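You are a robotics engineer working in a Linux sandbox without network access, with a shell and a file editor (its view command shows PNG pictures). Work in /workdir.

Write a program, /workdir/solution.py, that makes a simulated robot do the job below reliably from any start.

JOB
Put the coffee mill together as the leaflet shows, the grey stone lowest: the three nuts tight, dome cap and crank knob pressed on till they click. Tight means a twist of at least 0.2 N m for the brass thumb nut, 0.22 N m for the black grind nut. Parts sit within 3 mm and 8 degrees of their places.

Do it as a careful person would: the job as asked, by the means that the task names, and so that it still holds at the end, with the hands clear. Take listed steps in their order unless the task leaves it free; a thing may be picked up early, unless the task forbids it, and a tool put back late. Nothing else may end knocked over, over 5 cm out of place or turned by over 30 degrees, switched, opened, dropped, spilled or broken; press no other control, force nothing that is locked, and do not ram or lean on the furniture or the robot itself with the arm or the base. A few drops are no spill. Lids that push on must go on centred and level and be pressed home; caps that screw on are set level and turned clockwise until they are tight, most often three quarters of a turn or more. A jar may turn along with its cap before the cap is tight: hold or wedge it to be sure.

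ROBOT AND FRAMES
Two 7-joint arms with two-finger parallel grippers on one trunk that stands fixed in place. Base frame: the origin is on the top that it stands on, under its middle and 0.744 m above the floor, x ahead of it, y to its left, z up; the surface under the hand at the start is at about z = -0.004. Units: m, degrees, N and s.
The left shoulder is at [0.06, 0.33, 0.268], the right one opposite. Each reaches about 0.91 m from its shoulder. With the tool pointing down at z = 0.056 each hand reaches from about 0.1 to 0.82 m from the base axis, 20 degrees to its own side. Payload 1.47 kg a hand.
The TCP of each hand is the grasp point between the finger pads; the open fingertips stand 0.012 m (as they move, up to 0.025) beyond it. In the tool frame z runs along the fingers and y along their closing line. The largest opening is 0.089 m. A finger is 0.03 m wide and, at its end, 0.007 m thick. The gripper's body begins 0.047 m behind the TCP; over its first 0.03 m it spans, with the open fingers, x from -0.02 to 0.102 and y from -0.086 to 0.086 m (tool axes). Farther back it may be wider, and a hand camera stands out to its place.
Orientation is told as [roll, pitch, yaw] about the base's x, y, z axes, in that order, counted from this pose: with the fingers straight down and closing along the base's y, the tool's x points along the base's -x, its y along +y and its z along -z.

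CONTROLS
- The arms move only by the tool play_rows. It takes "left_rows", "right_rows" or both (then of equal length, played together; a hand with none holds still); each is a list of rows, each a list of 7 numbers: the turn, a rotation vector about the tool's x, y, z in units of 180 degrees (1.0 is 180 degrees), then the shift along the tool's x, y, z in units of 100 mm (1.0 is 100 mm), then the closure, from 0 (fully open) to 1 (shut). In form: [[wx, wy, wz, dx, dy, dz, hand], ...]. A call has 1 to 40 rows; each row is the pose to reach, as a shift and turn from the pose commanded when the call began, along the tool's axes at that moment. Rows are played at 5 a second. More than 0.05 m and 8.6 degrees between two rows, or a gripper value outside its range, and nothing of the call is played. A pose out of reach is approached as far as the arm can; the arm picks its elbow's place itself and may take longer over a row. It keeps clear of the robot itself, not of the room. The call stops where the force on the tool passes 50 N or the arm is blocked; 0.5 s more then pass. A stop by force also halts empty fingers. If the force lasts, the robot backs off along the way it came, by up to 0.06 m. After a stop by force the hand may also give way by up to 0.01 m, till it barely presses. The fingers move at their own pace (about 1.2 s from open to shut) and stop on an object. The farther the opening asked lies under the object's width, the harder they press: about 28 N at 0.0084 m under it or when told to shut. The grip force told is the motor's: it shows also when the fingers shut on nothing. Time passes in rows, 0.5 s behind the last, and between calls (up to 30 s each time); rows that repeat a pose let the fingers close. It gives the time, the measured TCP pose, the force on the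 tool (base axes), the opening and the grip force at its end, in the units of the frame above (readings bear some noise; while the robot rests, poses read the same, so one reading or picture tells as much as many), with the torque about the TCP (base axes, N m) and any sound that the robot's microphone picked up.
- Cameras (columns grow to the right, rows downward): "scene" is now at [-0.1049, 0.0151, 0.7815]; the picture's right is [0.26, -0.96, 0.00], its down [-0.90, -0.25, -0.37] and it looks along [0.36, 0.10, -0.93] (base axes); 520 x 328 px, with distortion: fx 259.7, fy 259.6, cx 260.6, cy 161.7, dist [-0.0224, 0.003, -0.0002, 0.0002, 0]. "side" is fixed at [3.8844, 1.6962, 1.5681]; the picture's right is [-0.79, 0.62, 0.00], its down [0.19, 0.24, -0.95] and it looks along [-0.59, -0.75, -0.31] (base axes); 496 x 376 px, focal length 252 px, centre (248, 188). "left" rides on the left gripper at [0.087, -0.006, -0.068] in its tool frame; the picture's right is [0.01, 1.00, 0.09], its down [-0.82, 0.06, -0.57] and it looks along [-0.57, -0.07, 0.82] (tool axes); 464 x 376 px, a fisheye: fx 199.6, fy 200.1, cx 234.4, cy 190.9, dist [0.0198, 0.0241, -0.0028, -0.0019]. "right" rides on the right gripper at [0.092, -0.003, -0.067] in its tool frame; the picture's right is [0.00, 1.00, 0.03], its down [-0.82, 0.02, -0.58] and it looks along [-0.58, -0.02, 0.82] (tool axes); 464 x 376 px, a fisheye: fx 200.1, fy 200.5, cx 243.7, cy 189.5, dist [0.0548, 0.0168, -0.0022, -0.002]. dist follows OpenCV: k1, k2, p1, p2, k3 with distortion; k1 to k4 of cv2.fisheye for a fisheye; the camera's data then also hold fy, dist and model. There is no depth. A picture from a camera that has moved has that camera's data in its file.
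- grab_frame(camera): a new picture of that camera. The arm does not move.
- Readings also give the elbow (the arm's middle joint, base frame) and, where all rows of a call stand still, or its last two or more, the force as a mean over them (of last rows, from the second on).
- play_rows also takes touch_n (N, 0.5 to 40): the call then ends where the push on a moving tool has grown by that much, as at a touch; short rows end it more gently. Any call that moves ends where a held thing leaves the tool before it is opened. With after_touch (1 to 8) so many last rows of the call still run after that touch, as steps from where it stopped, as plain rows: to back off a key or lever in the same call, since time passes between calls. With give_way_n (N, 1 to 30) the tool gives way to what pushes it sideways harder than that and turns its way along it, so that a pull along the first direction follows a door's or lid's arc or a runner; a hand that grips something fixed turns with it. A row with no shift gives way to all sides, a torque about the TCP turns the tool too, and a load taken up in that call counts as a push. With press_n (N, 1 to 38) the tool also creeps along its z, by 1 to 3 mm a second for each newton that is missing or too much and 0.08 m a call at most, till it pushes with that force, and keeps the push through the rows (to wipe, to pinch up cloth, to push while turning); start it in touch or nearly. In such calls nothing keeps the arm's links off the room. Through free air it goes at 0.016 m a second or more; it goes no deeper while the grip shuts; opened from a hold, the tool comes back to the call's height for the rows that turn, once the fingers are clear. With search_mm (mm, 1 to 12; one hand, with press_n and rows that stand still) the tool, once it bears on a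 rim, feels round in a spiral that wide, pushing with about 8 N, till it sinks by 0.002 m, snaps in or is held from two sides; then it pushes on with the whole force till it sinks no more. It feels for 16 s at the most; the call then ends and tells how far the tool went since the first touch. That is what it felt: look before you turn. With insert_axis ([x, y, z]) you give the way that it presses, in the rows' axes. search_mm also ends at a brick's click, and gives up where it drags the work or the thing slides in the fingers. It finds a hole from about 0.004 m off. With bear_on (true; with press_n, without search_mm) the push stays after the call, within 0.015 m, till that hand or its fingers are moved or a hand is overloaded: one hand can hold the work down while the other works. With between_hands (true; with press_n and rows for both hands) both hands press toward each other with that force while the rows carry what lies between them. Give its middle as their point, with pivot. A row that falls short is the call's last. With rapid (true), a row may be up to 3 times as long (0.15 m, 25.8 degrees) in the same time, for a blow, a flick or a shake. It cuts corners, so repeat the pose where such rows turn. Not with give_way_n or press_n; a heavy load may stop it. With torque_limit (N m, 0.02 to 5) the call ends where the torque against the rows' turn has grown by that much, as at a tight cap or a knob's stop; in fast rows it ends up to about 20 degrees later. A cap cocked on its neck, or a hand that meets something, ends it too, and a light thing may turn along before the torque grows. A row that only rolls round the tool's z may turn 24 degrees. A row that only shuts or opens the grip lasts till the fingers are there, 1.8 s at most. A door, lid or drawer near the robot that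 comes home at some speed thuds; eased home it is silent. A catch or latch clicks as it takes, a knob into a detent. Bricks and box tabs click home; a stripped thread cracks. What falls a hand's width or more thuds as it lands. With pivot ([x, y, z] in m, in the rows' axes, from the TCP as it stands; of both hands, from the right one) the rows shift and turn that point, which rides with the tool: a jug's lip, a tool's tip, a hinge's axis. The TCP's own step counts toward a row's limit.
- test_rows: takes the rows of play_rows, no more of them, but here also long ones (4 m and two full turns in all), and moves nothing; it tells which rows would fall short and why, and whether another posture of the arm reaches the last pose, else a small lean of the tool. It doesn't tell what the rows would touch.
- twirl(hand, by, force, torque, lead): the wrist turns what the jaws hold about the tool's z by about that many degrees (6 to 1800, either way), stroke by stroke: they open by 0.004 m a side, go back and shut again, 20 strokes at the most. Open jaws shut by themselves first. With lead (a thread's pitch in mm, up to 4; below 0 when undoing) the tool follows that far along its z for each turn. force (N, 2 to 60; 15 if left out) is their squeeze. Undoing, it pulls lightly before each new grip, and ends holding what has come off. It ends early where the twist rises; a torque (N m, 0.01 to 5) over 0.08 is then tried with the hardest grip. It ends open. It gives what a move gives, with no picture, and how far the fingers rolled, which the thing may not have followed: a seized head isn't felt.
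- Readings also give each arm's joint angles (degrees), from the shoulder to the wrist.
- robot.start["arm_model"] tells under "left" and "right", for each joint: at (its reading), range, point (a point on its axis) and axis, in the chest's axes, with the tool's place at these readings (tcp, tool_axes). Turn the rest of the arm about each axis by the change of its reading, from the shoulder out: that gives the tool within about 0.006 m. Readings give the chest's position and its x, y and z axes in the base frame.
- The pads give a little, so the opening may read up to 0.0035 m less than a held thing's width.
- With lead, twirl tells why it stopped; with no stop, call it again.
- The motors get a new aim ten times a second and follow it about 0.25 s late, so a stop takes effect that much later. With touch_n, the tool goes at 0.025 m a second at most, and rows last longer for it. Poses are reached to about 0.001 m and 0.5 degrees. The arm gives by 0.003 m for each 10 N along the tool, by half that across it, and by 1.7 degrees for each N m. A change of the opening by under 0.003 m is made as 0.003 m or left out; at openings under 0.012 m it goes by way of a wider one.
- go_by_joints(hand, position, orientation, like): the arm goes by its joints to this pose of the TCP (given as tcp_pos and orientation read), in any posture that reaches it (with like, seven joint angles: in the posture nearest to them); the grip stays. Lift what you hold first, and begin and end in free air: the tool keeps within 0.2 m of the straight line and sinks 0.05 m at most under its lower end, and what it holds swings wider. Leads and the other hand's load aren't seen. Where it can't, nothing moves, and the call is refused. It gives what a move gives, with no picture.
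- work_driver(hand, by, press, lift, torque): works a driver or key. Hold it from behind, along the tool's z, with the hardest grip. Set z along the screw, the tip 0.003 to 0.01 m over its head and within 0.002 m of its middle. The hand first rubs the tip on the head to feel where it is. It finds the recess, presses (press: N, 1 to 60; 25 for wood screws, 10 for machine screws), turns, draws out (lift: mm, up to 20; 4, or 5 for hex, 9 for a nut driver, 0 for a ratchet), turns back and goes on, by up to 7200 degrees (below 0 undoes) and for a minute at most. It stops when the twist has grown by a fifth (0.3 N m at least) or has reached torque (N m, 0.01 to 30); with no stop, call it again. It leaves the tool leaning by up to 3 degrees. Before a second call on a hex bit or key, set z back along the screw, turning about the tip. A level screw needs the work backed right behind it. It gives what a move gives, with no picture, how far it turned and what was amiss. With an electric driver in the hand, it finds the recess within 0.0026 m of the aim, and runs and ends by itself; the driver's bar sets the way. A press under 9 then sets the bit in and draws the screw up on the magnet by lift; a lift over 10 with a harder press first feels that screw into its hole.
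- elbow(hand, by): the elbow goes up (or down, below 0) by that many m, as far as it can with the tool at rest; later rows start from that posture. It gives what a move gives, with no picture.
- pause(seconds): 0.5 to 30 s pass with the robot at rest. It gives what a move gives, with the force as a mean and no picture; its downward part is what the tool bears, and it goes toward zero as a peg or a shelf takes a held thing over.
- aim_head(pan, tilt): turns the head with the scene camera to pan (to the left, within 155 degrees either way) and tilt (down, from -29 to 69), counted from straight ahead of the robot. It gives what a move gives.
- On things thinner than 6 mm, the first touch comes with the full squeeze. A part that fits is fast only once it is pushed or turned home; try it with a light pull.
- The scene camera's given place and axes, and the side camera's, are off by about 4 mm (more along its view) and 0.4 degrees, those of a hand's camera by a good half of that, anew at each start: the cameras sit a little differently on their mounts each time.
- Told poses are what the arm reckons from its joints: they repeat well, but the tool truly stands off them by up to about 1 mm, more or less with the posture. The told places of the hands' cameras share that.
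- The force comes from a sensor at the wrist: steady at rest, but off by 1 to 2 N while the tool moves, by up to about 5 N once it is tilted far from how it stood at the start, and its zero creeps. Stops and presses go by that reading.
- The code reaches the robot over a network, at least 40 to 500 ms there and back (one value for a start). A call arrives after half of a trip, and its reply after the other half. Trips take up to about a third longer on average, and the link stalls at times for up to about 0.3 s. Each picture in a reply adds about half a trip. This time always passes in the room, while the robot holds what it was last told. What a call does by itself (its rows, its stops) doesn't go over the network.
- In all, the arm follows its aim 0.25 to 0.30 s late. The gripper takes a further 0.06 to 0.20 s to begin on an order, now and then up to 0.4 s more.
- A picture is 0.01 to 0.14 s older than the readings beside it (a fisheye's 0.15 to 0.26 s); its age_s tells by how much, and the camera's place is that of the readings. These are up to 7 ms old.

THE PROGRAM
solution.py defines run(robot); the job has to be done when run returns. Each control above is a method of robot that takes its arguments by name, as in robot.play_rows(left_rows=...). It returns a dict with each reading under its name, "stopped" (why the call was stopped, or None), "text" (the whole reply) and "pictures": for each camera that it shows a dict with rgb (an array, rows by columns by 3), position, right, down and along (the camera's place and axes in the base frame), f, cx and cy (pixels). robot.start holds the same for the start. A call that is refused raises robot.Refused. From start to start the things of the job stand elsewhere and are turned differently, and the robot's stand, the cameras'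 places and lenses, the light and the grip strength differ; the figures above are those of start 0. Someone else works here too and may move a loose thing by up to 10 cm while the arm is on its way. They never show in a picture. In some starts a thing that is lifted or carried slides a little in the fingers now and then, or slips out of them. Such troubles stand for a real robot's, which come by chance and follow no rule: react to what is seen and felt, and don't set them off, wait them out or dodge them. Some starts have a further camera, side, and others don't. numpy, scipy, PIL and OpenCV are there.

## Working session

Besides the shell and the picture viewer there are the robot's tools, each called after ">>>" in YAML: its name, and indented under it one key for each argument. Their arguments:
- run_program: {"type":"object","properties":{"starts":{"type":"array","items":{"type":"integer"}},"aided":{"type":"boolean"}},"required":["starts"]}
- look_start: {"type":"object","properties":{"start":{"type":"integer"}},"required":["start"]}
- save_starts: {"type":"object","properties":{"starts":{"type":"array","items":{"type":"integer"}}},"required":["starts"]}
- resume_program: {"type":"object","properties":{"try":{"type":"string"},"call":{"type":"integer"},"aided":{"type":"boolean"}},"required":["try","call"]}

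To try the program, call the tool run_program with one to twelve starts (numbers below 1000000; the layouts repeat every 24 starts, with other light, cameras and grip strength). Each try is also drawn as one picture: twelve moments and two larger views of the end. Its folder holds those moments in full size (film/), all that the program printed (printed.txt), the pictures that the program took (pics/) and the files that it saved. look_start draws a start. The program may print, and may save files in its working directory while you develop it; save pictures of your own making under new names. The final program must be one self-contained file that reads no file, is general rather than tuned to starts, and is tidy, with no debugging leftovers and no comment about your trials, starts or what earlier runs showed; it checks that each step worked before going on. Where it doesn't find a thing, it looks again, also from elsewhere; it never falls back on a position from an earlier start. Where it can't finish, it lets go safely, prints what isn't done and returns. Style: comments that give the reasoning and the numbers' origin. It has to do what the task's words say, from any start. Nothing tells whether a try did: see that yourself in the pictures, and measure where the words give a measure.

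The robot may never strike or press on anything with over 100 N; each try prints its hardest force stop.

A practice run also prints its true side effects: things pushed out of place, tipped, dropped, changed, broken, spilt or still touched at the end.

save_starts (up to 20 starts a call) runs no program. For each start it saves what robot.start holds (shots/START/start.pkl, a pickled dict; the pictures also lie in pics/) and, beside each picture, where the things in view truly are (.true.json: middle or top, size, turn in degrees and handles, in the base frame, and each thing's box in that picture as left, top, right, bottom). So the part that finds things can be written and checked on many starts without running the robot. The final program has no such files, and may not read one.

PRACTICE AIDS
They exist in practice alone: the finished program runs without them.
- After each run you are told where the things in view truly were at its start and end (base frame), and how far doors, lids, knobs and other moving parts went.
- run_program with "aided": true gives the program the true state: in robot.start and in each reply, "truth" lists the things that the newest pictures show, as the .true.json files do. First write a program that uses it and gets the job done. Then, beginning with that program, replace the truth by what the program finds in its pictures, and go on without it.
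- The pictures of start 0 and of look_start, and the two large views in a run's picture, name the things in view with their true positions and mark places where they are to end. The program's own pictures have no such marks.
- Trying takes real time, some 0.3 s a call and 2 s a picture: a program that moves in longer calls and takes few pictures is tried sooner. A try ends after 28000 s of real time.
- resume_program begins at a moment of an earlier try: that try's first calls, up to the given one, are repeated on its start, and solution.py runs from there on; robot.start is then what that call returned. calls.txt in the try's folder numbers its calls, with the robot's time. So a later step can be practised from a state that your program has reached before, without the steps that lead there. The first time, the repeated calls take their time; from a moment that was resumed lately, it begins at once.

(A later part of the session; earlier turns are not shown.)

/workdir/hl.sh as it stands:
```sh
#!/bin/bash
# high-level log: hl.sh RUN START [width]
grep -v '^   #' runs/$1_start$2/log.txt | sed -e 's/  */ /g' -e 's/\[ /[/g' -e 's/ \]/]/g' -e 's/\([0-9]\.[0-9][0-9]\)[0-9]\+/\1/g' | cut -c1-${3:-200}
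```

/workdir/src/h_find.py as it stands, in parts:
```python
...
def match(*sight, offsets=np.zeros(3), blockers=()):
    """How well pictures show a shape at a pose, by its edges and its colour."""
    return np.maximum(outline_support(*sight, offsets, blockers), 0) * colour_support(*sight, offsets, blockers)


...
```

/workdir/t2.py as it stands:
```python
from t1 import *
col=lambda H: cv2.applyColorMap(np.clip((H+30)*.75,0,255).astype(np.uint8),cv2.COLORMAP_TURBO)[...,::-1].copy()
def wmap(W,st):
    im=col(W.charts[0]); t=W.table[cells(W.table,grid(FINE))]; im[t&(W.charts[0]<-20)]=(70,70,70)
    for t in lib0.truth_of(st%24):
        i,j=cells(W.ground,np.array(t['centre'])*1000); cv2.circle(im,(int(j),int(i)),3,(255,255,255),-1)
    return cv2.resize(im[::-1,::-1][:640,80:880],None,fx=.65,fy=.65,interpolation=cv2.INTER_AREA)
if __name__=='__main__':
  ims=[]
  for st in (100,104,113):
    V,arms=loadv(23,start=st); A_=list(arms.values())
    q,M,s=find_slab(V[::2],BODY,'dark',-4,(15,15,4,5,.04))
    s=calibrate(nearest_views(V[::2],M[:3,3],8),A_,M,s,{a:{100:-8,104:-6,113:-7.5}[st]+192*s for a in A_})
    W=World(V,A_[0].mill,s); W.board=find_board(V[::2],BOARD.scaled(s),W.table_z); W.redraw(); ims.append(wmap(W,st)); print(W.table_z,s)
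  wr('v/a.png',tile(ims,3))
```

```bash
cd /workdir && ls -d runs/028* && ls runs/028_start96 runs/028_start100 | head -50; sed -n 70,100p dev.py; cat src/devlog.py
```

```text
runs/028_start100
runs/028_start103
runs/028_start104
runs/028_start108
runs/028_start113
runs/028_start115
runs/028_start118
runs/028_start96
runs/028_start100:
calls.txt
film
film.png
log.txt
pics
printed.txt
solution.py
state0.pkl
state1.pkl
state10.pkl
state11.pkl
state12.pkl
state13.pkl
state14.pkl
state15.pkl
state2.pkl
state3.pkl
state4.pkl
state5.pkl
state6.pkl
state7.pkl
state8.pkl
state9.pkl
views.pkl

runs/028_start96:
calls.txt
film
film.png
log.txt
pics
printed.txt
solution.py
views.pkl
def plane(v,P,w,h,res,grid=10):
    a=np.arange(-w/2,w/2-1e-6,res); b=np.arange(-h/2,h/2-1e-6,res); X=np.stack(np.broadcast_arrays(a[None],-b[:,None],0),-1)
    im=gam(sample(v.rgb,v.pixels(apply(P,X)),cv2.INTER_CUBIC)).copy()
    if grid:
      for x in range(-400,401,grid):
        for y in range(-400,401,grid): cv2.circle(im,(int((x+w/2)/res),int((y+h/2)/res)),1 if x*y else 2,(0,255,0),-1)
    return im
NAMES={'grounds drawer':'drawer','grey bed stone':'grey stone','white runner stone':'white stone','square drive sleeve':'sleeve','stone casing':'casing','copper hopper':'hopper','feed worm':'worm','mill crank':'crank','thrust washer':'washer','red spacer':'spacer','brass thumb nut':'thumb nut','black grind nut':'grind nut','dome cap':'cap','crank knob':'knob'}
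def true_pose(t,kind):
    p=kind.shape.points; mid=(p.min(0)+p.max(0))/2
    return shift(*np.array(t['centre'])*1000)@turn(z=t['yaw']+(180 if t['tilt']>20 else 0))@turn(y=t['tilt'])@shift(*-mid)
def state(run,st,n=0,sel=None):
    import gzip,g_world
    w,X,_=pickle.load(gzip.open(f'/workdir/runs/{run:03d}_start{st}/state{n}.pkl')); V,arms=loadv(run,sel,st)
    for k,x in zip(('left','right'),X):
        if k in arms: arms[k].mount,arms[k].mill=x
    fresh(w)
    return V,arms,w
import pickle, time, numpy as np
np.set_printoptions(suppress=True,linewidth=170,precision=2)
class L: n=0; views=0; tag=''; on=False; t0=time.time(); truth=None; calls=0
def log(*a):
    if L.on:
        with open('log.txt','a') as f: print(*a,file=f)
    else: print(*a)
class Counting:
    def __init__(s,r): s._r=r; s.start=r.start; s.Refused=r.Refused; L.on=True; L.t0=time.time(); L.calls=0; L.views=0
    def __getattr__(s,n):
        f=getattr(s._r,n)
        def g(**k):
            L.calls+=1; r=f(**k); L.truth=r.get('truth'); return r
        return g
KNOWN=('left','right','clock','chest','head')
def log_call(arm,control,a):
    if control=='pause': return
    r=arm.reply; o={k:(len(v) if k.endswith('rows') else np.round(v,2).tolist() if not isinstance(v,(str,bool)) else v) for k,v in a.items() if k not in('hand','like')}
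    extra=[l for l in r['text'].split('\n') if not l.startswith(KNOWN) or l.startswith(('left hand','right hand'))]
    log(f"   #{L.calls} t{r['clock']} r{time.time()-L.t0:.0f} {control} {o} p{arm.tool[:3,3]} o{arm.reading('orientation')} w{arm.opening:.1f} g{arm.reading('grip_force')} F{arm.reading('wrist_force')} T{arm.reading('ft_torque')} j{arm.reading('joint angles').round().astype(int).tolist()}",' | '.join(extra))
def log_view(v):
    if L.on:
        with open('views.pkl','ab') as f:
            pickle.dump(dict(rgb=v.rgb,told=v.told,focal=v.focal,centre=v.centre,dist=v.distortion,opening=v.opening,arm=v.arm.name,told_mount=v.arm.told_mount,mount=v.arm.mount,tag=L.tag,truth=L.truth,call=L.calls),f)
        log(f'   #{L.calls} view {L.views} {v.arm.name} {L.tag}')
    v.number=L.views; L.views+=1
    return v
NAMES={'grounds drawer':'drawer','grey bed stone':'grey stone','white runner stone':'white stone','square drive sleeve':'sleeve','stone casing':'casing','copper hopper':'hopper','feed worm':'worm','mill crank':'crank','thrust washer':'washer','red spacer':'spacer','brass thumb nut':'thumb nut','black grind nut':'grind nut','dome cap':'cap','crank knob':'knob'}
from a_geom import *
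def versus(kind,pose,frame=np.eye(4)):
    T=[t for t in L.truth or [] if NAMES.get(t['name'])==kind.name]
    if not T or pose is None: return ''
    p=kind.shape.points; c=apply(pose,(p.min(0)+p.max(0))/2); t=min(T,key=lambda t:norm(np.array(t['centre'])*1000-c))
    return f"err{(c-np.array(t['centre'])*1000)@frame[:3,:3]} yaw {wrap(azimuth(pose[:3,1])-90-t['yaw'],kind.period or 360):.0f} lean {lean_of(pose):.0f}/{t['tilt']}"
def log_part(what,part,score):
    log(what,part.kind.name,f'{score:.2f}',None if part.pose is None else part.middle.round(),versus(part.kind,part.pose))
def log_held(job,arm,what,old=None):
    part,hold=job.load
    log(what,part.kind.name,f'w{arm.opening-part.kind.width:.1f}',*([versus(part.kind,arm.tool@inverse(hold),arm.tool),'| was',versus(part.kind,arm.tool@inverse(old),arm.tool)] if old is not None else []))
def log_state(job):
    w=copy.copy(job.world); w.charts=w.ground=w.fixed=None
    log(f'STATE call {L.calls} mounted {len(w.mounted)} t{max(a.reply["clock"] for a in job.arms)} r{time.time()-L.t0:.0f} cpu{time.process_time():.0f}')
    import gzip
    if L.on: pickle.dump((w,[(a.mount,a.mill) for a in job.arms],job.active and job.active.name),gzip.open(f'state{len(w.mounted)}.pkl','wb',1))
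def fresh(w):
    from e_parts import KINDS
    for p in w.loose+w.mounted: p.kind=next(k for k in KINDS if k.name==p.kind.name).scaled(w.scale)
def restore(job,Planner):
    import gzip
    if not getattr(L,'resume',None): return False
    job.world,A,act=pickle.load(gzip.open(L.resume))
    fresh(job.world)
    for a,x in zip(job.arms,A):
        a.mount,a.mill=x
        if a.name==act: job.active=a
    job.planner=Planner(job.world,job.arms,job.way_to); job.world.redraw(); return True
def log_end(job):
    if job.world is None: return
    L.tag='end'; w=job.world; T={}
    if 'truth' not in job.robot.start: return
    for v in range(2):
        for t in (job.robot.grab_frame(camera='scene')['truth'] if v==0 else job.look_at(apply(w.mill,UP*100),200,1) and L.truth): T[t['name'],tuple(t['centre'])]=t
    job.park()
    log('END',f'scale {w.scale:.3f}','; '.join(f"{NAMES[t['name']]} {(apply(inverse(w.mill),np.r_[t['centre'][:2],t['foot_top_z'][0]]*1000)/w.scale).round().astype(int).tolist()} {wrap(t['yaw']-azimuth(w.mill[:3,0]),90):.0f}"+(f" T{t['tilt']}" if t['tilt'] else '') for t in T.values() if t['name'] in NAMES))
```

```bash
cd /workdir && timeout 550 python t4.py 28:100 28:113
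```

```text
100 crank>T r c2 r599 t15, drawer>T l c0 r312 t-0, l130, thumb >T r c2 r483 t0, thumb >T l c2 r471 t25>-55, l110, grind >T r c2 r362 t25, l280, knob>T l c4 r442 t-0, knob>T r c7 r479 t-35>43
113 thumb >T r c12 r546 t-25, drawer>T l c1 r318 t15, l130, l110, l280, knob>T l c2 r510 t25>-53
```

>>> run_program:
  starts: [120,121,122,123,125,126,129,130]
  aided: true

```text
start 120: the program crashed; ended at 423 s after 353 calls; force stops 0; side effects: prep moka pot tipped; prep moka pot on the floor; prep moka pot was pushed out of place; prep moka pot was dropped, not set down; picture: runs/029_start120/film.png
truly, at the start (base frame, m): grounds drawer middle [0.03, 0.136, 0.014], turned -44.0 degrees; grey bed stone middle [-0.015, -0.097, 0.005], turned 36.0 degrees; white runner stone middle [0.15, 0.463, 0.005], turned -73.0 degrees; square drive sleeve middle [0.235, 0.304, 0.046], turned 166.0 degrees; stone casing middle [0.107, -0.01, 0.015], turned 44.0 degrees; copper hopper middle [0.268, -0.068, 0.015], turned -117.0 degrees; feed worm middle [0.376, -0.141, 0.022], turned -53.0 degrees; mill crank middle [0.123, -0.185, 0.007], turned -41.0 degrees; thrust washer middle [0.256, 0.373, 0.015], turned 87.0 degrees; red spacer middle [0.41, 0.212, 0.003], turned 33.0 degrees; brass thumb nut middle [0.485, 0.557, 0.004], turned 91.0 degrees; brass thumb nut middle [0.336, 0.452, 0.004], turned 96.0 degrees; black grind nut middle [0.22, -0.278, 0.003], turned -83.0 degrees; dome cap middle [0.09, 0.219, 0.005], turned 165.0 degrees; crank knob middle [0.323, 0.197, 0.01], turned -141.0 degrees; parts board middle [0.255, 0.423, 0.01], turned 90.0 degrees
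truly, at the end (base frame, m): grounds drawer middle [0.03, 0.136, 0.014], turned -44.0 degrees; grey bed stone middle [-0.015, -0.097, 0.005], turned 36.0 degrees; square drive sleeve middle [0.235, 0.304, 0.046], turned 166.0 degrees; stone casing middle [0.107, -0.01, 0.015], turned 44.0 degrees; copper hopper middle [0.268, -0.068, 0.015], turned -117.0 degrees; feed worm middle [0.376, -0.141, 0.022], turned -53.0 degrees; mill crank middle [0.123, -0.185, 0.007], turned -41.0 degrees; red spacer middle [0.41, 0.212, 0.003], turned 33.0 degrees; brass thumb nut middle [0.485, 0.557, 0.004], turned 91.0 degrees; brass thumb nut middle [0.336, 0.452, 0.004], turned 96.0 degrees; black grind nut middle [0.22, -0.278, 0.003], turned -83.0 degrees; dome cap middle [0.09, 0.219, 0.005], turned 165.0 degrees; crank knob middle [0.452, -0.019, 0.01], turned -156.0 degrees
Stopped at the drawer: no hand can bring it to its place. Not done: drawer, grey stone, sleeve, white stone, casing, hopper, thumb nut, thumb nut, worm, crank, washer, spacer, grind nut, cap, knob.
Traceback (most recent call last):
  File "/workdir/src/j_job.py", line 538, in run
    log_end(job)  # DEV
    ~~~~~~~^^^^^
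  File "/workdir/src/devlog.py", line 62, in log_end
    for t in (job.robot.grab_frame(camera='scene')['truth'] if v==0 else job.look_at(apply(w.mill,UP*100),200,1) and L.truth): T[t['name'],tuple(t['centre'])]=t
                                                                         ~~~~~~~~~~~^^^^^^^^^^^^^^^^^^^^^^^^^^^^
  File "/workdir/src/j_job.py", line 117, in look_at
    for arm, tool in self.easiest(choices, FULL_OPENING):
                     ~~~~~~~~~~~~^^^^^^^^^^^^^^^^^^^^^^^
  File "/workdir/src/j_job.py", line 73, in easiest
    if cost < np.inf and self.way_to(arm, tool, empty_hand(arm.opening, opening)):
                         ~~~~~~~~~~~^^^^^^^^^^^^^^^^^^^^^^^^^^^^^^^^^^^^^^^^^^^^^
  File "/workdir/src/j_job.py", line 46, in way_to
    self.use(arm)
    ~~~~~~~~^^^^^
  File "/workdir/src/j_job.py", line 40, in use
    self.park()
    ~~~~~~~~~^^
  File "/workdir/src/j_job.py", line 32, in park
    self.travel(arm, goal, empty_hand(arm.opening))
    ~~~~~~~~~~~^^^^^^^^^^^^^^^^^^^^^^^^^^^^^^^^^^^^
  File "/workdir/src/j_job.py", line 55, in travel
    raise Trouble('there is no clear way')
d_arm.Trouble: there is no clear way

start 121: the program crashed; ended at 454 s after 445 calls; force stops 0; side effects: none; picture: runs/029_start121/film.png
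truly, at the start (base frame, m): grounds drawer middle [0.222, 0.549, 0.012], turned 35.0 degrees; grey bed stone middle [0.436, 0.273, 0.004], turned 40.0 degrees; white runner stone middle [0.348, 0.378, 0.004], turned 18.0 degrees; square drive sleeve middle [0.262, 0.034, 0.042], turned 46.0 degrees; stone casing middle [0.251, 0.365, 0.014], turned -24.0 degrees; copper hopper middle [0.42, 0.647, 0.014], turned 141.0 degrees; feed worm middle [0.422, 0.437, 0.02], turned 65.0 degrees; mill crank middle [0.436, 0.019, 0.006], turned 113.0 degrees; thrust washer middle [0.259, -0.025, 0.013], turned -73.0 degrees; red spacer middle [0.429, 0.105, 0.002], turned -103.0 degrees; brass thumb nut middle [0.59, -0.064, 0.003], turned -156.0 degrees; brass thumb nut middle [0.066, 0.193, 0.003], turned 170.0 degrees; black grind nut middle [0.492, 0.514, 0.002], turned -135.0 degrees; dome cap middle [0.34, -0.05, 0.004], turned -3.0 degrees; crank knob middle [0.545, 0.01, 0.009], turned -96.0 degrees; parts board middle [0.263, -0.074, 0.009], turned -83.0 degrees
truly, at the end (base frame, m): grounds drawer middle [0.277, 0.228, 0.02], turned -91.0 degrees; grey bed stone middle [0.436, 0.273, 0.004], turned 40.0 degrees; white runner stone middle [0.348, 0.378, 0.004], turned 18.0 degrees; square drive sleeve middle [0.262, 0.034, 0.042], turned 46.0 degrees; stone casing middle [0.251, 0.365, 0.014], turned -24.0 degrees; copper hopper middle [0.42, 0.647, 0.014], turned 141.0 degrees; feed worm middle [0.422, 0.437, 0.02], turned 65.0 degrees; mill crank middle [0.436, 0.019, 0.006], turned 113.0 degrees; thrust washer middle [0.259, -0.025, 0.013], turned -73.0 degrees; red spacer middle [0.429, 0.105, 0.002], turned -103.0 degrees; brass thumb nut middle [0.59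, -0.064, 0.003], turned -156.0 degrees; brass thumb nut middle [0.066, 0.193, 0.003], turned 170.0 degrees; black grind nut middle [0.492, 0.514, 0.002], turned -135.0 degrees; dome cap middle [0.34, -0.05, 0.004], turned -3.0 degrees; crank knob middle [0.545, 0.01, 0.009], turned -96.0 degrees; parts board middle [0.263, -0.074, 0.009], turned -83.0 degrees
Stopped at the drawer: no hand can push it shut. Not done: drawer, grey stone, sleeve, white stone, casing, hopper, thumb nut, thumb nut, worm, crank, washer, spacer, grind nut, cap, knob.
Traceback (most recent call last):
  File "/workdir/src/j_job.py", line 538, in run
    log_end(job)  # DEV
    ~~~~~~~^^^^^
  File "/workdir/src/devlog.py", line 62, in log_end
    for t in (job.robot.grab_frame(camera='scene')['truth'] if v==0 else job.look_at(apply(w.mill,UP*100),200,1) and L.truth): T[t['name'],tuple(t['centre'])]=t
                                                                         ~~~~~~~~~~~^^^^^^^^^^^^^^^^^^^^^^^^^^^^
  File "/workdir/src/j_job.py", line 117, in look_at
    for arm, tool in self.easiest(choices, FULL_OPENING):
                     ~~~~~~~~~~~~^^^^^^^^^^^^^^^^^^^^^^^
  File "/workdir/src/j_job.py", line 73, in easiest
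    if cost < np.inf and self.way_to(arm, tool, empty_hand(arm.opening, opening)):
                         ~~~~~~~~~~~^^^^^^^^^^^^^^^^^^^^^^^^^^^^^^^^^^^^^^^^^^^^^
  File "/workdir/src/j_job.py", line 46, in way_to
    self.use(arm)
    ~~~~~~~~^^^^^
  File "/workdir/src/j_job.py", line 40, in use
    self.park()
    ~~~~~~~~~^^
  File "/workdir/src/j_job.py", line 32, in park
    self.travel(arm, goal, empty_hand(arm.opening))
    ~~~~~~~~~~~^^^^^^^^^^^^^^^^^^^^^^^^^^^^^^^^^^^^
  File "/workdir/src/j_job.py", line 55, in travel
    raise Trouble('there is no clear way')
d_arm.Trouble: there is no clear way

start 122: the program ran to its end; ended at 1108 s after 3622 calls; force stops 0; side effects: none; picture: runs/029_start122/film.png
truly, at the start (base frame, m): grounds drawer middle [0.432, 0.369, 0.014], turned 53.0 degrees; grey bed stone middle [0.284, 0.393, 0.005], turned 10.0 degrees; white runner stone middle [0.188, 0.327, 0.005], turned 119.0 degrees; square drive sleeve middle [0.285, 0.066, 0.047], turned 41.0 degrees; stone casing middle [0.195, 0.246, 0.016], turned -146.0 degrees; copper hopper middle [0.56, 0.514, 0.016], turned -101.0 degrees; feed worm middle [0.201, 0.552, 0.022], turned -180.0 degrees; mill crank middle [0.405, -0.069, 0.008], turned 170.0 degrees; thrust washer middle [0.262, 0.006, 0.015], turned -119.0 degrees; red spacer middle [0.348, 0.048, 0.003], turned -135.0 degrees; brass thumb nut middle [0.104, -0.098, 0.005], turned -24.0 degrees; brass thumb nut middle [0.196, 0.145, 0.005], turned 85.0 degrees; black grind nut middle [0.441, 0.127, 0.004], turned 161.0 degrees; dome cap middle [0.503, 0.133, 0.005], turned 104.0 degrees; crank knob middle [0.481, -0.181, 0.01], turned -177.0 degrees; parts board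 middle [0.256, -0.045, 0.011], turned -97.0 degrees
truly, at the end (base frame, m): grounds drawer middle [0.432, 0.369, 0.014], turned 53.0 degrees; grey bed stone middle [0.284, 0.393, 0.005], turned 10.0 degrees; white runner stone middle [0.438, 0.026, 0.005], turned 3.0 degrees; square drive sleeve middle [0.285, 0.066, 0.047], turned 41.0 degrees; stone casing middle [0.131, 0.067, 0.016], turned -41.0 degrees; copper hopper middle [0.56, 0.514, 0.016], turned -101.0 degrees; feed worm middle [0.201, 0.552, 0.022], turned -180.0 degrees; mill crank middle [0.405, -0.069, 0.008], turned 170.0 degrees; thrust washer middle [0.262, 0.006, 0.015], turned -119.0 degrees; red spacer middle [0.348, 0.048, 0.003], turned -135.0 degrees; brass thumb nut middle [0.104, -0.098, 0.005], turned -24.0 degrees; brass thumb nut middle [0.196, 0.145, 0.005], turned 85.0 degrees; black grind nut middle [0.441, 0.127, 0.004], turned 161.0 degrees; dome cap middle [0.503, 0.133, 0.005], turned 104.0 degrees; crank knob middle [0.481, -0.181, 0.01], turned -177.0 degrees
Stopped at the drawer: no hand can bring it to its place. Not done: drawer, grey stone, sleeve, white stone, casing, hopper, thumb nut, thumb nut, worm, crank, washer, spacer, grind nut, cap, knob.

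start 123: the program crashed; ended at 1737 s after 1123 calls; force stops 0; side effects: none; picture: runs/029_start123/film.png
truly, at the start (base frame, m): grounds drawer middle [0.358, -0.273, 0.017], turned -125.0 degrees; grey bed stone middle [0.487, 0.474, 0.008], turned 38.0 degrees; white runner stone middle [0.421, 0.379, 0.008], turned 179.0 degrees; square drive sleeve middle [0.182, 0.075, 0.048], turned -68.0 degrees; stone casing middle [0.34, 0.507, 0.018], turned -92.0 degrees; copper hopper middle [0.591, 0.407, 0.018], turned -110.0 degrees; feed worm middle [0.392, 0.281, 0.024], turned -131.0 degrees; mill crank middle [0.238, 0.313, 0.011], turned 34.0 degrees; thrust washer middle [0.188, 0.015, 0.018], turned -82.0 degrees; red spacer middle [0.459, 0.018, 0.006], turned -161.0 degrees; brass thumb nut middle [0.517, -0.054, 0.007], turned 123.0 degrees; brass thumb nut middle [0.137, -0.217, 0.007], turned -122.0 degrees; black grind nut middle [0.383, -0.034, 0.006], turned -19.0 degrees; dome cap middle [0.48, -0.148, 0.008], turned 2.0 degrees; crank knob middle [0.567, 0.234, 0.013], turned -96.0 degrees; parts board middle [0.202, -0.035, 0.013], turned -80.0 degrees
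truly, at the end (base frame, m): grounds drawer middle [0.355, 0.159, 0.025], turned -96.0 degrees; white runner stone middle [0.378, 0.156, 0.086], turned 88.0 degrees; stone casing middle [0.378, 0.155, 0.08], turned -167.0 degrees; copper hopper middle [0.378, 0.155, 0.117], turned 84.0 degrees; feed worm middle [0.378, 0.155, 0.118], turned 175.0 degrees; mill crank middle [0.375, 0.131, 0.154], turned -96.0 degrees; thrust washer middle [0.378, 0.156, 0.159], turned 1.0 degrees; red spacer middle [0.377, 0.156, 0.166], turned 132.0 degrees; brass thumb nut middle [0.37, 0.087, 0.109], turned -121.0 degrees; brass thumb nut middle [0.385, 0.225, 0.109], turned -67.0 degrees; black grind nut middle [0.377, 0.156, 0.179], turned -135.0 degrees; dome cap middle [0.377, 0.156, 0.196], turned 147.0 degrees; crank knob middle [0.567, 0.234, 0.013], turned -96.0 degrees
Stopped at the knob: no hand can bring it to its place. Not done: knob.
Traceback (most recent call last):
  File "/workdir/src/j_job.py", line 538, in run
    log_end(job)  # DEV
    ~~~~~~~^^^^^
  File "/workdir/src/devlog.py", line 62, in log_end
    for t in (job.robot.grab_frame(camera='scene')['truth'] if v==0 else job.look_at(apply(w.mill,UP*100),200,1) and L.truth): T[t['name'],tuple(t['centre'])]=t
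                                                                         ~~~~~~~~~~~^^^^^^^^^^^^^^^^^^^^^^^^^^^^
  File "/workdir/src/j_job.py", line 117, in look_at
    for arm, tool in self.easiest(choices, FULL_OPENING):
                     ~~~~~~~~~~~~^^^^^^^^^^^^^^^^^^^^^^^
  File "/workdir/src/j_job.py", line 73, in easiest
    if cost < np.inf and self.way_to(arm, tool, empty_hand(arm.opening, opening)):
                         ~~~~~~~~~~~^^^^^^^^^^^^^^^^^^^^^^^^^^^^^^^^^^^^^^^^^^^^^
  File "/workdir/src/j_job.py", line 46, in way_to
    self.use(arm)
    ~~~~~~~~^^^^^
  File "/workdir/src/j_job.py", line 40, in use
    self.park()
    ~~~~~~~~~^^
  File "/workdir/src/j_job.py", line 32, in park
    self.travel(arm, goal, empty_hand(arm.opening))
    ~~~~~~~~~~~^^^^^^^^^^^^^^^^^^^^^^^^^^^^^^^^^^^^
  File "/workdir/src/j_job.py", line 55, in travel
    raise Trouble('there is no clear way')
d_arm.Trouble: there is no clear way

start 125: the program ran to its end; ended at 4361 s after 10533 calls; force stops 0; side effects: none; picture: runs/029_start125/film.png
truly, at the start (base frame, m): grounds drawer middle [0.475, -0.081, 0.014], turned -157.0 degrees; grey bed stone middle [0.371, 0.098, 0.006], turned 161.0 degrees; white runner stone middle [0.038, 0.184, 0.006], turned 49.0 degrees; square drive sleeve middle [0.423, -0.281, 0.043], turned -8.0 degrees; stone casing middle [0.193, -0.2, 0.015], turned -147.0 degrees; copper hopper middle [0.191, 0.085, 0.015], turned -99.0 degrees; feed worm middle [0.003, 0.109, 0.021], turned -47.0 degrees; mill crank middle [0.58, -0.307, 0.008], turned 148.0 degrees; thrust washer middle [0.442, -0.309, 0.015], turned -40.0 degrees; red spacer middle [0.559, -0.167, 0.004], turned -103.0 degrees; brass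 thumb nut middle [0.527, -0.044, 0.005], turned -122.0 degrees; brass thumb nut middle [0.632, -0.396, 0.005], turned 157.0 degrees; black grind nut middle [0.294, -0.397, 0.004], turned 136.0 degrees; dome cap middle [0.437, 0.039, 0.006], turned 119.0 degrees; crank knob middle [0.638, -0.196, 0.01], turned 84.0 degrees; leaflet middle [0.535, 0.158, 0.121], turned -50.0 degrees
truly, at the end (base frame, m): grounds drawer middle [0.475, -0.081, 0.014], turned -157.0 degrees; grey bed stone middle [0.371, 0.098, 0.006], turned 161.0 degrees; white runner stone middle [0.038, 0.184, 0.006], turned 49.0 degrees; square drive sleeve middle [0.423, -0.281, 0.043], turned -8.0 degrees; stone casing middle [0.074, -0.151, 0.015], turned 169.0 degrees; copper hopper middle [0.191, 0.085, 0.015], turned -99.0 degrees; feed worm middle [0.003, 0.109, 0.021], turned -47.0 degrees; mill crank middle [0.58, -0.307, 0.008], turned 148.0 degrees; thrust washer middle [0.442, -0.309, 0.015], turned -40.0 degrees; brass thumb nut middle [0.527, -0.044, 0.005], turned -122.0 degrees; brass thumb nut middle [0.632, -0.396, 0.005], turned 157.0 degrees; black grind nut middle [0.294, -0.397, 0.004], turned 136.0 degrees; dome cap middle [0.437, 0.039, 0.006], turned 119.0 degrees; crank knob middle [0.638, -0.196, 0.01], turned 84.0 degrees; pestle middle [0.267, 0.522, 0.086], turned 11.0 degrees; mortar middle [0.299, 0.528, 0.041], turned -15.0 degrees
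Stopped at the drawer: no hand can bring it to its place. Not done: drawer, grey stone, sleeve, white stone, casing, hopper, thumb nut, thumb nut, worm, crank, washer, spacer, grind nut, cap, knob.

start 126: the program ran to its end; ended at 576 s after 391 calls; force stops 0; side effects: none; picture: runs/029_start126/film.png
truly, at the start (base frame, m): grounds drawer middle [0.451, 0.281, 0.007], turned -146.0 degrees; grey bed stone middle [0.358, 0.625, -0.001], turned 63.0 degrees; white runner stone middle [0.272, 0.534, -0.001], turned -140.0 degrees; square drive sleeve middle [0.206, 0.129, 0.036], turned 125.0 degrees; stone casing middle [0.431, 0.108, 0.009], turned 85.0 degrees; copper hopper middle [0.48, 0.438, 0.009], turned -109.0 degrees; feed worm middle [0.416, 0.506, 0.014], turned 17.0 degrees; mill crank middle [0.574, -0.126, 0.001], turned 37.0 degrees; thrust washer middle [0.201, 0.06, 0.008], turned 121.0 degrees; red spacer middle [0.406, 0.051, -0.003], turned 133.0 degrees; brass thumb nut middle [0.307, -0.178, -0.001], turned 83.0 degrees; brass thumb nut middle [0.342, 0.008, -0.001], turned -58.0 degrees; black grind nut middle [0.358, -0.185, -0.002], turned -56.0 degrees; dome cap middle [0.363, 0.055, -0.001], turned -75.0 degrees; crank knob middle [0.344, -0.05, 0.004], turned 48.0 degrees; leaflet middle [0.681, 0.276, 0.119], turned -89.0 degrees
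truly, at the end (base frame, m): grounds drawer middle [0.326, 0.217, 0.015], turned -95.0 degrees; grey bed stone middle [0.346, 0.216, 0.056], turned -95.0 degrees; white runner stone middle [0.272, 0.534, -0.001], turned -140.0 degrees; square drive sleeve middle [0.207, 0.129, 0.036], turned 125.0 degrees; stone casing middle [0.431, 0.108, 0.009], turned 85.0 degrees; copper hopper middle [0.48, 0.438, 0.009], turned -109.0 degrees; feed worm middle [0.416, 0.506, 0.014], turned 17.0 degrees; mill crank middle [0.574, -0.126, 0.001], turned 37.0 degrees; thrust washer middle [0.201, 0.06, 0.008], turned 121.0 degrees; red spacer middle [0.406, 0.051, -0.003], turned 133.0 degrees; brass thumb nut middle [0.307, -0.178, -0.001], turned 83.0 degrees; brass thumb nut middle [0.342, 0.008, -0.001], turned -58.0 degrees; black grind nut middle [0.358, -0.185, -0.002], turned -56.0 degrees; dome cap middle [0.363, 0.055, -0.001], turned -75.0 degrees; crank knob middle [0.344, -0.05, 0.004], turned 48.0 degrees
Stopped at the sleeve: no hand can bring it to its place. Not done: sleeve, white stone, casing, hopper, thumb nut, thumb nut, worm, crank, washer, spacer, grind nut, cap, knob.

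start 129: the program ran to its end; ended at 2174 s after 6718 calls; force stops 0; side effects: none; picture: runs/029_start129/film.png
truly, at the start (base frame, m): grounds drawer middle [0.285, 0.344, 0.013], turned -108.0 degrees; grey bed stone middle [0.479, 0.16, 0.005], turned -151.0 degrees; white runner stone middle [0.402, 0.464, 0.005], turned 18.0 degrees; square drive sleeve middle [0.166, 0.023, 0.042], turned 166.0 degrees; stone casing middle [0.532, 0.331, 0.015], turned 46.0 degrees; copper hopper middle [0.641, 0.201, 0.015], turned -46.0 degrees; feed worm middle [0.42, 0.006, 0.02], turned 79.0 degrees; mill crank middle [0.183, -0.277, 0.007], turned -68.0 degrees; thrust washer middle [0.126, -0.025, 0.014], turned -117.0 degrees; red spacer middle [0.033, -0.162, 0.011], turned -52.0 degrees; brass thumb nut middle [0.331, -0.038, 0.005], turned -166.0 degrees; brass thumb nut middle [0.251, -0.013, 0.005], turned -105.0 degrees; black grind nut middle [0.045, 0.146, 0.004], turned -129.0 degrees; dome cap middle [0.272, -0.206, 0.005], turned 175.0 degrees; crank knob middle [0.32, -0.133, 0.01], turned 77.0 degrees; leaflet middle [0.502, -0.189, 0.129], turned -120.0 degrees
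truly, at the end (base frame, m): grounds drawer middle [0.285, 0.344, 0.013], turned -108.0 degrees; grey bed stone middle [0.479, 0.16, 0.005], turned -151.0 degrees; white runner stone middle [0.402, 0.464, 0.005], turned 18.0 degrees; square drive sleeve middle [0.166, 0.023, 0.042], turned 166.0 degrees; stone casing middle [0.532, 0.331, 0.015], turned 46.0 degrees; copper hopper middle [0.641, 0.201, 0.015], turned -46.0 degrees; feed worm middle [0.42, 0.006, 0.02], turned 79.0 degrees; mill crank middle [0.183, -0.277, 0.007], turned -68.0 degrees; thrust washer middle [0.126, -0.025, 0.014], turned -117.0 degrees; red spacer middle [0.033, -0.162, 0.011], turned -52.0 degrees; brass thumb nut middle [0.331, -0.038, 0.005], turned -166.0 degrees; brass thumb nut middle [0.251, -0.013, 0.005], turned -105.0 degrees; black grind nut middle [0.045, 0.146, 0.004], turned -129.0 degrees; dome cap middle [0.272, -0.206, 0.005], turned 175.0 degrees; crank knob middle [0.32, -0.133, 0.01], turned 77.0 degrees
Stopped at the drawer: no hand can bring it to its place. Not done: drawer, grey stone, sleeve, white stone, casing, hopper, thumb nut, thumb nut, worm, crank, washer, spacer, grind nut, cap, knob.

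start 130: the program crashed; ended at 1891 s after 1356 calls; force stops 0; side effects: none; picture: runs/029_start130/film.png
truly, at the start (base frame, m): grounds drawer middle [0.055, 0.207, 0.011], turned 36.0 degrees; grey bed stone middle [0.258, 0.275, 0.002], turned 133.0 degrees; white runner stone middle [0.309, 0.51, 0.002], turned 76.0 degrees; square drive sleeve middle [0.233, -0.042, 0.042], turned 10.0 degrees; stone casing middle [0.23, 0.38, 0.012], turned -144.0 degrees; copper hopper middle [0.405, 0.172, 0.012], turned -101.0 degrees; feed worm middle [0.34, 0.359, 0.018], turned -23.0 degrees; mill crank middle [0.407, 0.009, 0.005], turned 9.0 degrees; thrust washer middle [0.225, -0.103, 0.012], turned 81.0 degrees; red spacer middle [0.115, -0.034, 0.0], turned -174.0 degrees; brass thumb nut middle [0.403, -0.34, 0.001], turned 95.0 degrees; brass thumb nut middle [0.475, -0.219, 0.001], turned 23.0 degrees; black grind nut middle [0.389, -0.076, 0.0], turned 74.0 degrees; dome cap middle [0.351, -0.115, 0.002], turned -2.0 degrees; crank knob middle [0.557, -0.132, 0.007], turned 94.0 degrees; coffee pot middle [0.595, -0.407, 0.088], turned -59.0 degrees
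truly, at the end (base frame, m): grounds drawer middle [0.239, 0.102, 0.019], turned -92.0 degrees; stone casing middle [0.261, 0.101, 0.074], turned -173.0 degrees; copper hopper middle [0.262, 0.102, 0.111], turned -92.0 degrees; feed worm middle [0.262, 0.101, 0.113], turned 179.0 degrees; mill crank middle [0.26, 0.077, 0.148], turned -93.0 degrees; brass thumb nut middle [0.259, 0.031, 0.104], turned 179.0 degrees; black grind nut middle [0.261, 0.101, 0.174], turned -122.0 degrees; dome cap middle [0.261, 0.102, 0.192], turned 151.0 degrees; crank knob middle [0.557, -0.132, 0.007], turned 94.0 degrees
Stopped at the knob: there is no clear way. Not done: knob.
Traceback (most recent call last):
  File "/workdir/src/j_job.py", line 538, in run
    log_end(job)  # DEV
    ~~~~~~~^^^^^
  File "/workdir/src/devlog.py", line 62, in log_end
    for t in (job.robot.grab_frame(camera='scene')['truth'] if v==0 else job.look_at(apply(w.mill,UP*100),200,1) and L.truth): T[t['name'],tuple(t['centre'])]=t
                                                                         ~~~~~~~~~~~^^^^^^^^^^^^^^^^^^^^^^^^^^^^
  File "/workdir/src/j_job.py", line 117, in look_at
    for arm, tool in self.easiest(choices, FULL_OPENING):
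                     ~~~~~~~~~~~~^^^^^^^^^^^^^^^^^^^^^^^
  File "/workdir/src/j_job.py", line 73, in easiest
    if cost < np.inf and self.way_to(arm, tool, empty_hand(arm.opening, opening)):
                         ~~~~~~~~~~~^^^^^^^^^^^^^^^^^^^^^^^^^^^^^^^^^^^^^^^^^^^^^
  File "/workdir/src/j_job.py", line 46, in way_to
    self.use(arm)
    ~~~~~~~~^^^^^
  File "/workdir/src/j_job.py", line 40, in use
    self.park()
    ~~~~~~~~~^^
  File "/workdir/src/j_job.py", line 32, in park
    self.travel(arm, goal, empty_hand(arm.opening))
    ~~~~~~~~~~~^^^^^^^^^^^^^^^^^^^^^^^^^^^^^^^^^^^^
  File "/workdir/src/j_job.py", line 55, in travel
    raise Trouble('there is no clear way')
d_arm.Trouble: there is no clear way
```

```bash
cd /workdir && for s in 120 121 123 126 130; do echo "== $s"; ./hl.sh 029 $s 260 | grep -v '^seen\|^guess\|^close' | grep '^ test\|^noway\|^TROUBLE' | uniq -c | head -4; done; for s in 122 125 129; do echo "== $s";  ./hl.sh 029 $s 260 | grep '^ test' | sed -n '1p;20p;100p'; done
```

```text
== 120
      1  test right [75.12 496.26 233.26 25. -0.] 5 right hand would fall short: row 4, 5 (row 4: the arm would meet the other arm; short by 0.0 m and 8.0 degrees; no clear posture reaches the last pose from here; it does with the tool turned by [9.0, 
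      1  test right [75.12 496.26 233.26 25. -0.] 9 right hand would fall short: row 8, 9 (row 8: the arm would meet the other arm; short by 0.01 m and 0.0 degrees; no clear posture reaches the last pose from here; it does with the tool turned by [9.0
      1  test right [75.12 496.26 233.26 25. -0.] 7 right hand would fall short: row 5, 6, 7 (row 5: the arm would meet the other arm; short by 0.0 m and 16.0 degrees; no clear posture reaches the last pose from here; it does with the tool turned by [9
      1  test right [75.12 496.26 233.26 45. -0.] 6 right hand would fall short: row 5, 6 (row 5: the arm would meet the other arm; short by 0.0 m and 12.0 degrees; no clear posture reaches the last pose from here; it does with the tool turned by [4.0,
== 121
      1  test right [75.3 576.96 38.04 104.06 -0.] 34 right hand would fall short: row 29, 30, 31, 32, 33, 34 (row 29: the arm would meet the other arm; short by 0.04 m and 7.0 degrees; another posture of the arm reaches the last pose)
      1  test right [75.3 576.96 38.04 104.06 -0.] 34 right hand would fall short: row 29, 30, 31, 32 (row 29: the arm would meet the other arm; short by 0.03 m and 6.0 degrees; another posture of the arm reaches the last pose)
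      1  test right [75.3 576.67 62.4 103.98 0.] 17 right hand would fall short: row 13, 14, 15 (row 13: the arm would meet the other arm; short by 0.02 m and 2.0 degrees; another posture of the arm reaches the last pose)
      1 TROUBLE put drawer Trouble('the arm fell short')
== 123
      1 TROUBLE pick white stone Moved('it is no longer there')
      1  test left [-82.01 552.9 29.79 97.01 -0.] 36 left hand would fall short: row 29, 30, 31, 32, 33, 34, 35, 36 (row 29: the arm would meet the other arm; short by 0.01 m and 1.0 degrees; no clear posture reaches the last pose from here; it does wi
      1  test left [-82.01 552.9 29.79 97.01 -0.] 37 left hand would fall short: row 30, 31, 32, 33, 34, 35, 36, 37 (row 30: the arm would meet the other arm; short by 0.02 m and 0.0 degrees; no clear posture reaches the last pose from here; it does wi
      1  test left [-82.01 552.9 29.79 97.01 -0.] 21 left hand would fall short: row 18, 19, 20, 21 (row 18: the arm would meet the other arm; short by 0.04 m and 2.0 degrees; no clear posture reaches the last pose from here; it does with the tool turn
== 126
      1  test right [73.34 580.94 33.85 101.64 -0.] 33 right hand would fall short: row 29, 30, 31, 32 (row 29: the arm would meet the other arm; short by 0.04 m and 7.0 degrees; another posture of the arm reaches the last pose)
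      1  test right [73.34 580.94 33.85 101.64 -0.] 33 right hand would fall short: row 29 (row 29: the arm would meet the other arm; short by 0.02 m and 5.0 degrees; another posture of the arm reaches the last pose)
      1  test right [73.4 581.03 58.88 101.62 -0.] 23 right hand would fall short: row 18, 19, 20, 21, 22, 23 (row 18: the arm would meet the other arm; short by 0.02 m and 18.0 degrees; another posture of the arm reaches the last pose)
      1  test right [-70. 420. 420. 0. 0.] 32 right hand would fall short: row 2 (row 2: the arm would meet the other arm; short by 0.00 m and 0.0 degrees; another posture of the arm reaches the last pose)
== 130
      1  test left [-66.52 625.64 25.64 -98.48 25.] 7 left hand would fall short: row 3, 4, 5, 6, 7 (row 3: the arm would meet the other arm; short by 0.01 m and 2.0 degrees; no clear posture reaches the last pose from here; it does with the tool turned
      1  test left [-66.52 625.64 25.64 -98.48 25.] 12 left hand would fall short: row 9, 10, 11, 12 (row 9: the arm would meet the other arm; short by 0.01 m and 0.0 degrees; no clear posture reaches the last pose from here; it does with the tool turned 
      1  test left [-66.52 625.64 25.64 -98.48 25.] 9 left hand would fall short: row 4, 5, 6, 7, 8, 9 (row 4: the arm would meet the other arm; short by 0.01 m and 8.0 degrees; no clear posture reaches the last pose from here; it does with the tool tur
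      1 TROUBLE pick spacer Moved('it is no longer there')
== 122
 test right [78.63 665.6 27.25 -143.31 15.] 20 right hand would fall short: row 17, 18, 19, 20 (row 17: the arm would meet the other arm; short by 0.04 m and 0.0 degrees; no clear posture reaches the last pose from here; it does with the tool tur
 test right [78.93 670.26 22.82 -113.6 -0.] 39 right hand would fall short: row 34, 35, 36, 37, 38, 39 (row 34: the arm would meet the other arm; short by 0.01 m and 0.0 degrees; no clear posture reaches the last pose from here; it does with the 
 test right [74.81 587.51 39.47 98.71 0.] 36 right hand would fall short: row 29, 30, 31, 32, 33, 34, 35, 36 (row 29: the arm would meet the other arm; short by 0.00 m and 1.0 degrees; another posture of the arm reaches the last pose)
== 125
 test left [-70.72 562.18 38.78 114.72 -25.] 10 left hand would fall short: row 4, 5, 6, 7, 8, 9, 10 (row 4: the arm would meet the other arm; short by 0.02 m and 7.0 degrees; no clear posture reaches the last pose from here; it does with the tool
 test left [-69.85 558.35 40.84 -66.15 -0.] 32 left hand would fall short: row 29 (row 29: the arm would meet the other arm; short by 0.02 m and 0.0 degrees; another posture of the arm reaches the last pose)
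 test left [-69.85 558.35 40.84 -66.15 -0.] 34 left hand would fall short: row 29, 30, 31, 32, 33, 34 (row 29: the arm would meet the other arm; short by 0.03 m and 0.0 degrees; another posture of the arm reaches the last pose)
== 129
 test right [72.47 533.81 39.89 67.81 0.] 33 right hand would fall short: row 27, 28, 29, 30, 31, 32, 33 (row 27: the arm would meet the other arm; short by 0.00 m and 1.0 degrees; another posture of the arm reaches the last pose)
 test right [73.4 537.41 37.82 -113.11 -25.] 35 right hand would fall short: row 30, 31, 32, 33, 34, 35 (row 30: the arm would meet the other arm; short by 0.02 m and 0.0 degrees; no clear posture reaches the last pose from here; it does with the 
 test right [73.4 537.41 37.82 -113.11 -25.] 39 right hand would fall short: row 31, 32, 33, 34, 35, 36, 37, 38, 39 (row 31: the arm would meet the other arm; short by 0.01 m and 0.0 degrees; no clear posture reaches the last pose from here; it do
```

View /workdir/runs/029_start120/film.png

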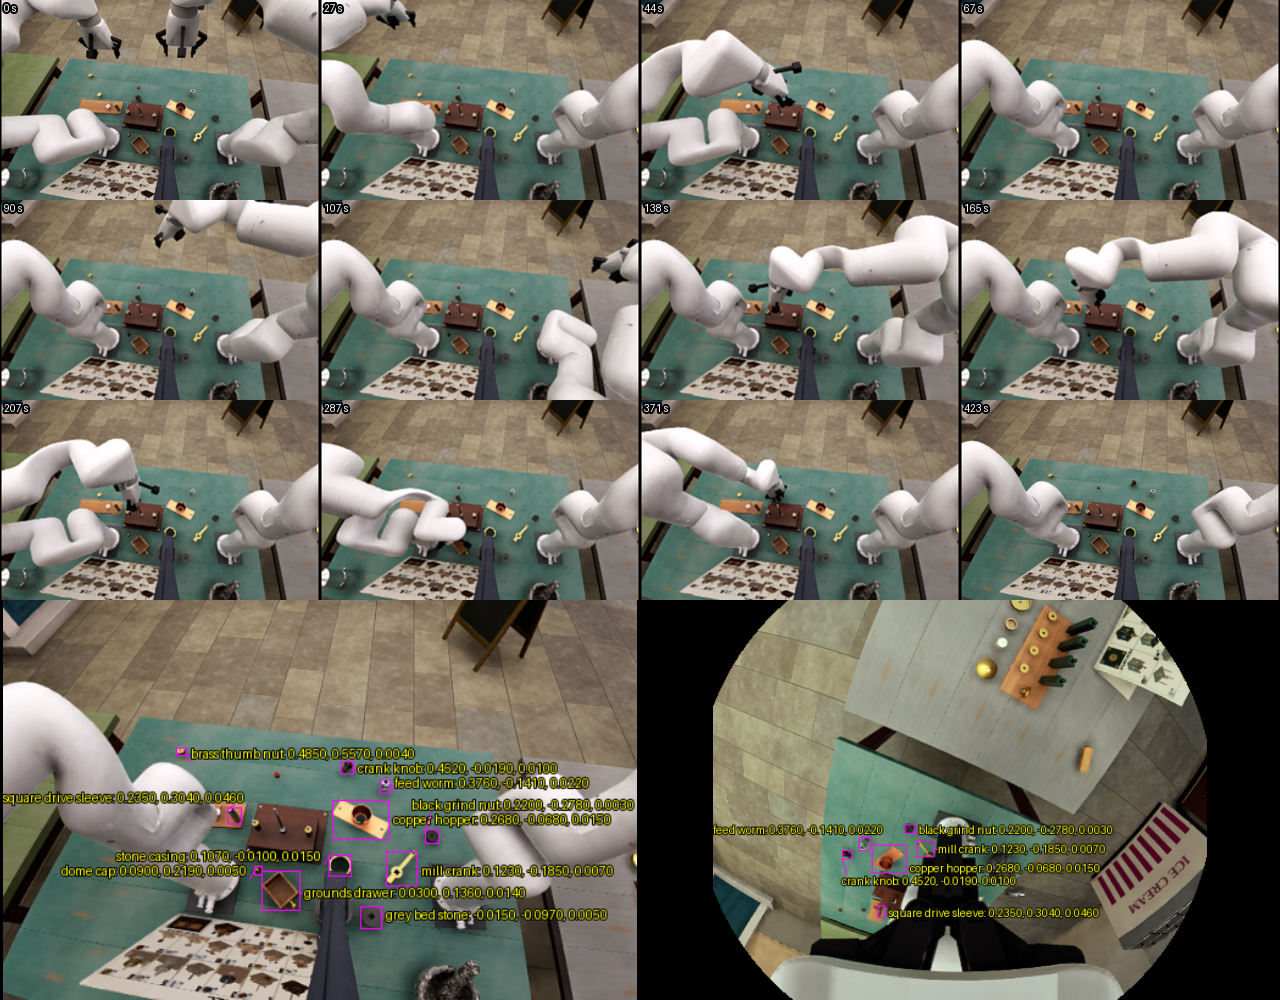

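```bash
cd /workdir && cat lg.sh; python - <<'E'
import re
for l in open('runs/029_start120/log.txt'):
    m=re.match(r'   #(\d+) t([\d.]+) r\d+ (\w+) (\{.*?\}) p\[(.*?)\] o\[(.*?)\].*F\[(.*?)\].* j(\[.*?\])(.*)',l)
    if m:
        if 268<float(m[2])<375 and m[3]=='go_by_joints': print(m[1],m[2],[round(float(x)) for x in m[5].split()],m[8].replace(' ',''),m[9][:100])
    elif not l.startswith(('   ','seen')): print(re.sub(' +',' ',l[:150].rstrip()))
E
```

```text
#!/bin/bash
# lg.sh RUN START FROM TO [width]: calls FROM..TO
awk -v a=$3 -v b=$4 '/^   #/{n=substr($1,2)+0} n>=a&&n<=b' runs/$1_start$2/log.txt | sed -e 's/ j\[[^]]*\]//' -e "s/{'\(l\|r\)[a-z]*_rows': /{\1/" -e 's/  */ /g' -e 's/: the force on the tool changed by as much.*got//' -e 's/ r[0-9]* play_rows//' -e 's/\[ /[/g' -e 's/ \]/]/g' -e "s/ r[0-9]* go_by_joints {[^}]*}/ GBJ/" -e "s/'//g" -e 's/; the commanded pose is now the measured one//' -e 's/ (\(left\|right\) hand)//'| cut -c1-${5:-230}
slab [0.64 0.37 0.13 0.14 0.1 0.06]
calibrate [0.25 0.69 0. 0.02 0. ] [-1.76 -0.3 -2.18 -0.2 0.13 -0.06 0.3 0.08 0. 0.1 0.03 -0.01] [-0.74 1.53 6.31 -0.04 0.09 0.05 -0
slab [0.71 0.73 0.45 0.4 0.42 0.41]
board 0.7340835214139293 [np.float32(3.3850572), np.float32(30.070074)]
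guess grey stone 0.40 [-15. -98. 4.] err[-0.37 -1.29 -0.71] yaw 5 lean 0/0
close grey stone 0.57 [-15. -98. 4.] err[ 0. -0.53 -0.71] yaw -1 lean 0/0
guess knob 0.35 [322. 197. 9.] err[-0.74 -0.42 -1. ] yaw 178 lean 78/78
231 268.5 [421, 236, 103] [0,6,2,133,26,62,-142]  
232 270.9 [396, 209, 103] [13,-9,1,150,19,41,-106]  
233 272.8 [368, 186, 103] [26,-11,0,152,-5,42,-52]  
234 274.3 [340, 167, 103] [28,-2,7,140,-9,60,-19]  
close knob 0.33 [323. 197. 9.] err[-0.49 -0.16 -1. ] yaw -177 lean 78/78
guess cap 0.49 [ 89. 218. 4.] err[-0.62 -1.38 -0.71] yaw -165 lean 0/0
240 282.5 [184, 133, 236] [64,-32,2,143,-8,87,-23]  
241 284.1 [73, 189, 237] [96,-54,2,155,-6,97,-23]  
248 290.3 [58, 185, 338] [85,-62,2,142,3,105,16]  
249 292.6 [42, 182, 339] [109,-67,2,144,-8,102,88]  
250 294.6 [28, 182, 339] [118,-47,3,136,-11,112,147]  
close cap 0.59 [ 90. 219. 4.] err[-0.36 0.27 -0.71] yaw -165 lean 0/0
guess sleeve 0.24 [-239. 683. 2.] err[-474.25 378.91 -44.26] yaw 8 lean 90/0
257 303.8 [188, 154, 191] [79,-49,-1,163,-25,76,117]  
258 305.9 [342, 300, 191] [18,-53,-1,170,-26,49,62]  
259 308.4 [318, 565, 156] [-42,-32,-1,168,15,20,-26]  
260 310.7 [56, 745, 156] [-103,-9,3,143,36,43,-96]  
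261 312.5 [-302, 646, 155] [-146,15,-3,110,24,69,-131]  heard: thud, thud
266 316.0 [-270, 666, 102] [-132,8,-6,132,20,36,-79]  
267 318.1 [-239, 683, 102] [-124,9,-6,128,2,43,-11]  
close sleeve 0.12 [-256. 697. 2.] err[-490.58 392.74 -44.26] yaw 10 lean 90/0
guess sleeve 0.17 [-290. 125. 37.] err[-525.06 -178.72 -9.41] yaw 5 lean 0/0
close sleeve 0.18 [-291. 125. 37.] err[-526.43 -178.51 -9.41] yaw 6 lean 0/0
guess sleeve 0.17 [-124. 37. 37.] err[-358.67 -267.37 -9.41] yaw 12 lean 0/0
271 351.0 [-16, 764, 102] [-104,6,4,133,-1,41,-4]  
272 353.7 [204, 725, 420] [-74,-9,3,94,0,94,0]  
close sleeve 0.26 [-123. 34. 2.] err[-358.19 -270.04 -44.26] yaw 9 lean 90/0
STATE call 276 mounted 0 t353.7 r542 cpu114
278 358.8 [204, -724, 420] [-66,-9,-3,95,0,94,0]  
PLAN knob left [-135.5 -260.63] 0.6 [-26.71 294.73 34.01 68.79 0. ] [-41.1 524.06 34.01 11.1 0. ]
282 361.2 [392, 462, 89] [-21,-7,-1,151,0,36,35]  
283 363.8 [324, 198, 89] [26,-20,0,162,0,38,68]  
close knob 0.31 [322. 197. 9.] err[-0.67 -0.11 -1. ] yaw 180 lean 78/78
final knob 0.60 [322. 197. 9.] err[-0.94 -0.3 -1. ] yaw 180 lean 78/78
gripped knob w-0.1
inhand knob 0.7 [0. 0. 0. 0.] 0.7 [-0.58 0.41 -0.12 0. ] 0.68
arrived knob w-0.1 err[-0.9 -0.18 1.14] yaw 178 lean 78/78 | was err[-0.9 -0.18 1.14] yaw 178 lean 78/78
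TROUBLE set knob Trouble('no hand can bring it to its place')
TROUBLE set knob Trouble('no hand can bring it to its place')
TROUBLE set knob Trouble('no hand can bring it to its place')
TROUBLE set knob Trouble('no hand can bring it to its place')
TROUBLE set knob Trouble('no hand can bring it to its place')
TROUBLE set knob Trouble('no hand can bring it to its place')
noway right [-70.02 418.58 571.8 0.12 0.1 ] [-70. 420. 420. 0. 0.] 0
noway right [-70.02 418.58 571.8 0.12 0.1 ] [-70. 420. 420. 0. 0.] 0
```

```bash
cd /workdir && cat wm.py; python wm.py 29:120:0; ls runs/029_start120/film
```

```text
from t2 import *
import sys
ims=[]
for a in sys.argv[1:]:
    run,st,n=map(int,a.split(':')); V,arms,w=state(run,st,n,[]); w.redraw(); ims.append(label(wmap(w,st),a))
wr('v/a.png',tile(ims,min(3,len(ims))))
00_0s.png
01_27s.png
02_44s.png
03_67s.png
04_90s.png
05_107s.png
06_138s.png
07_165s.png
08_207s.png
09_287s.png
10_371s.png
11_423s.png
```

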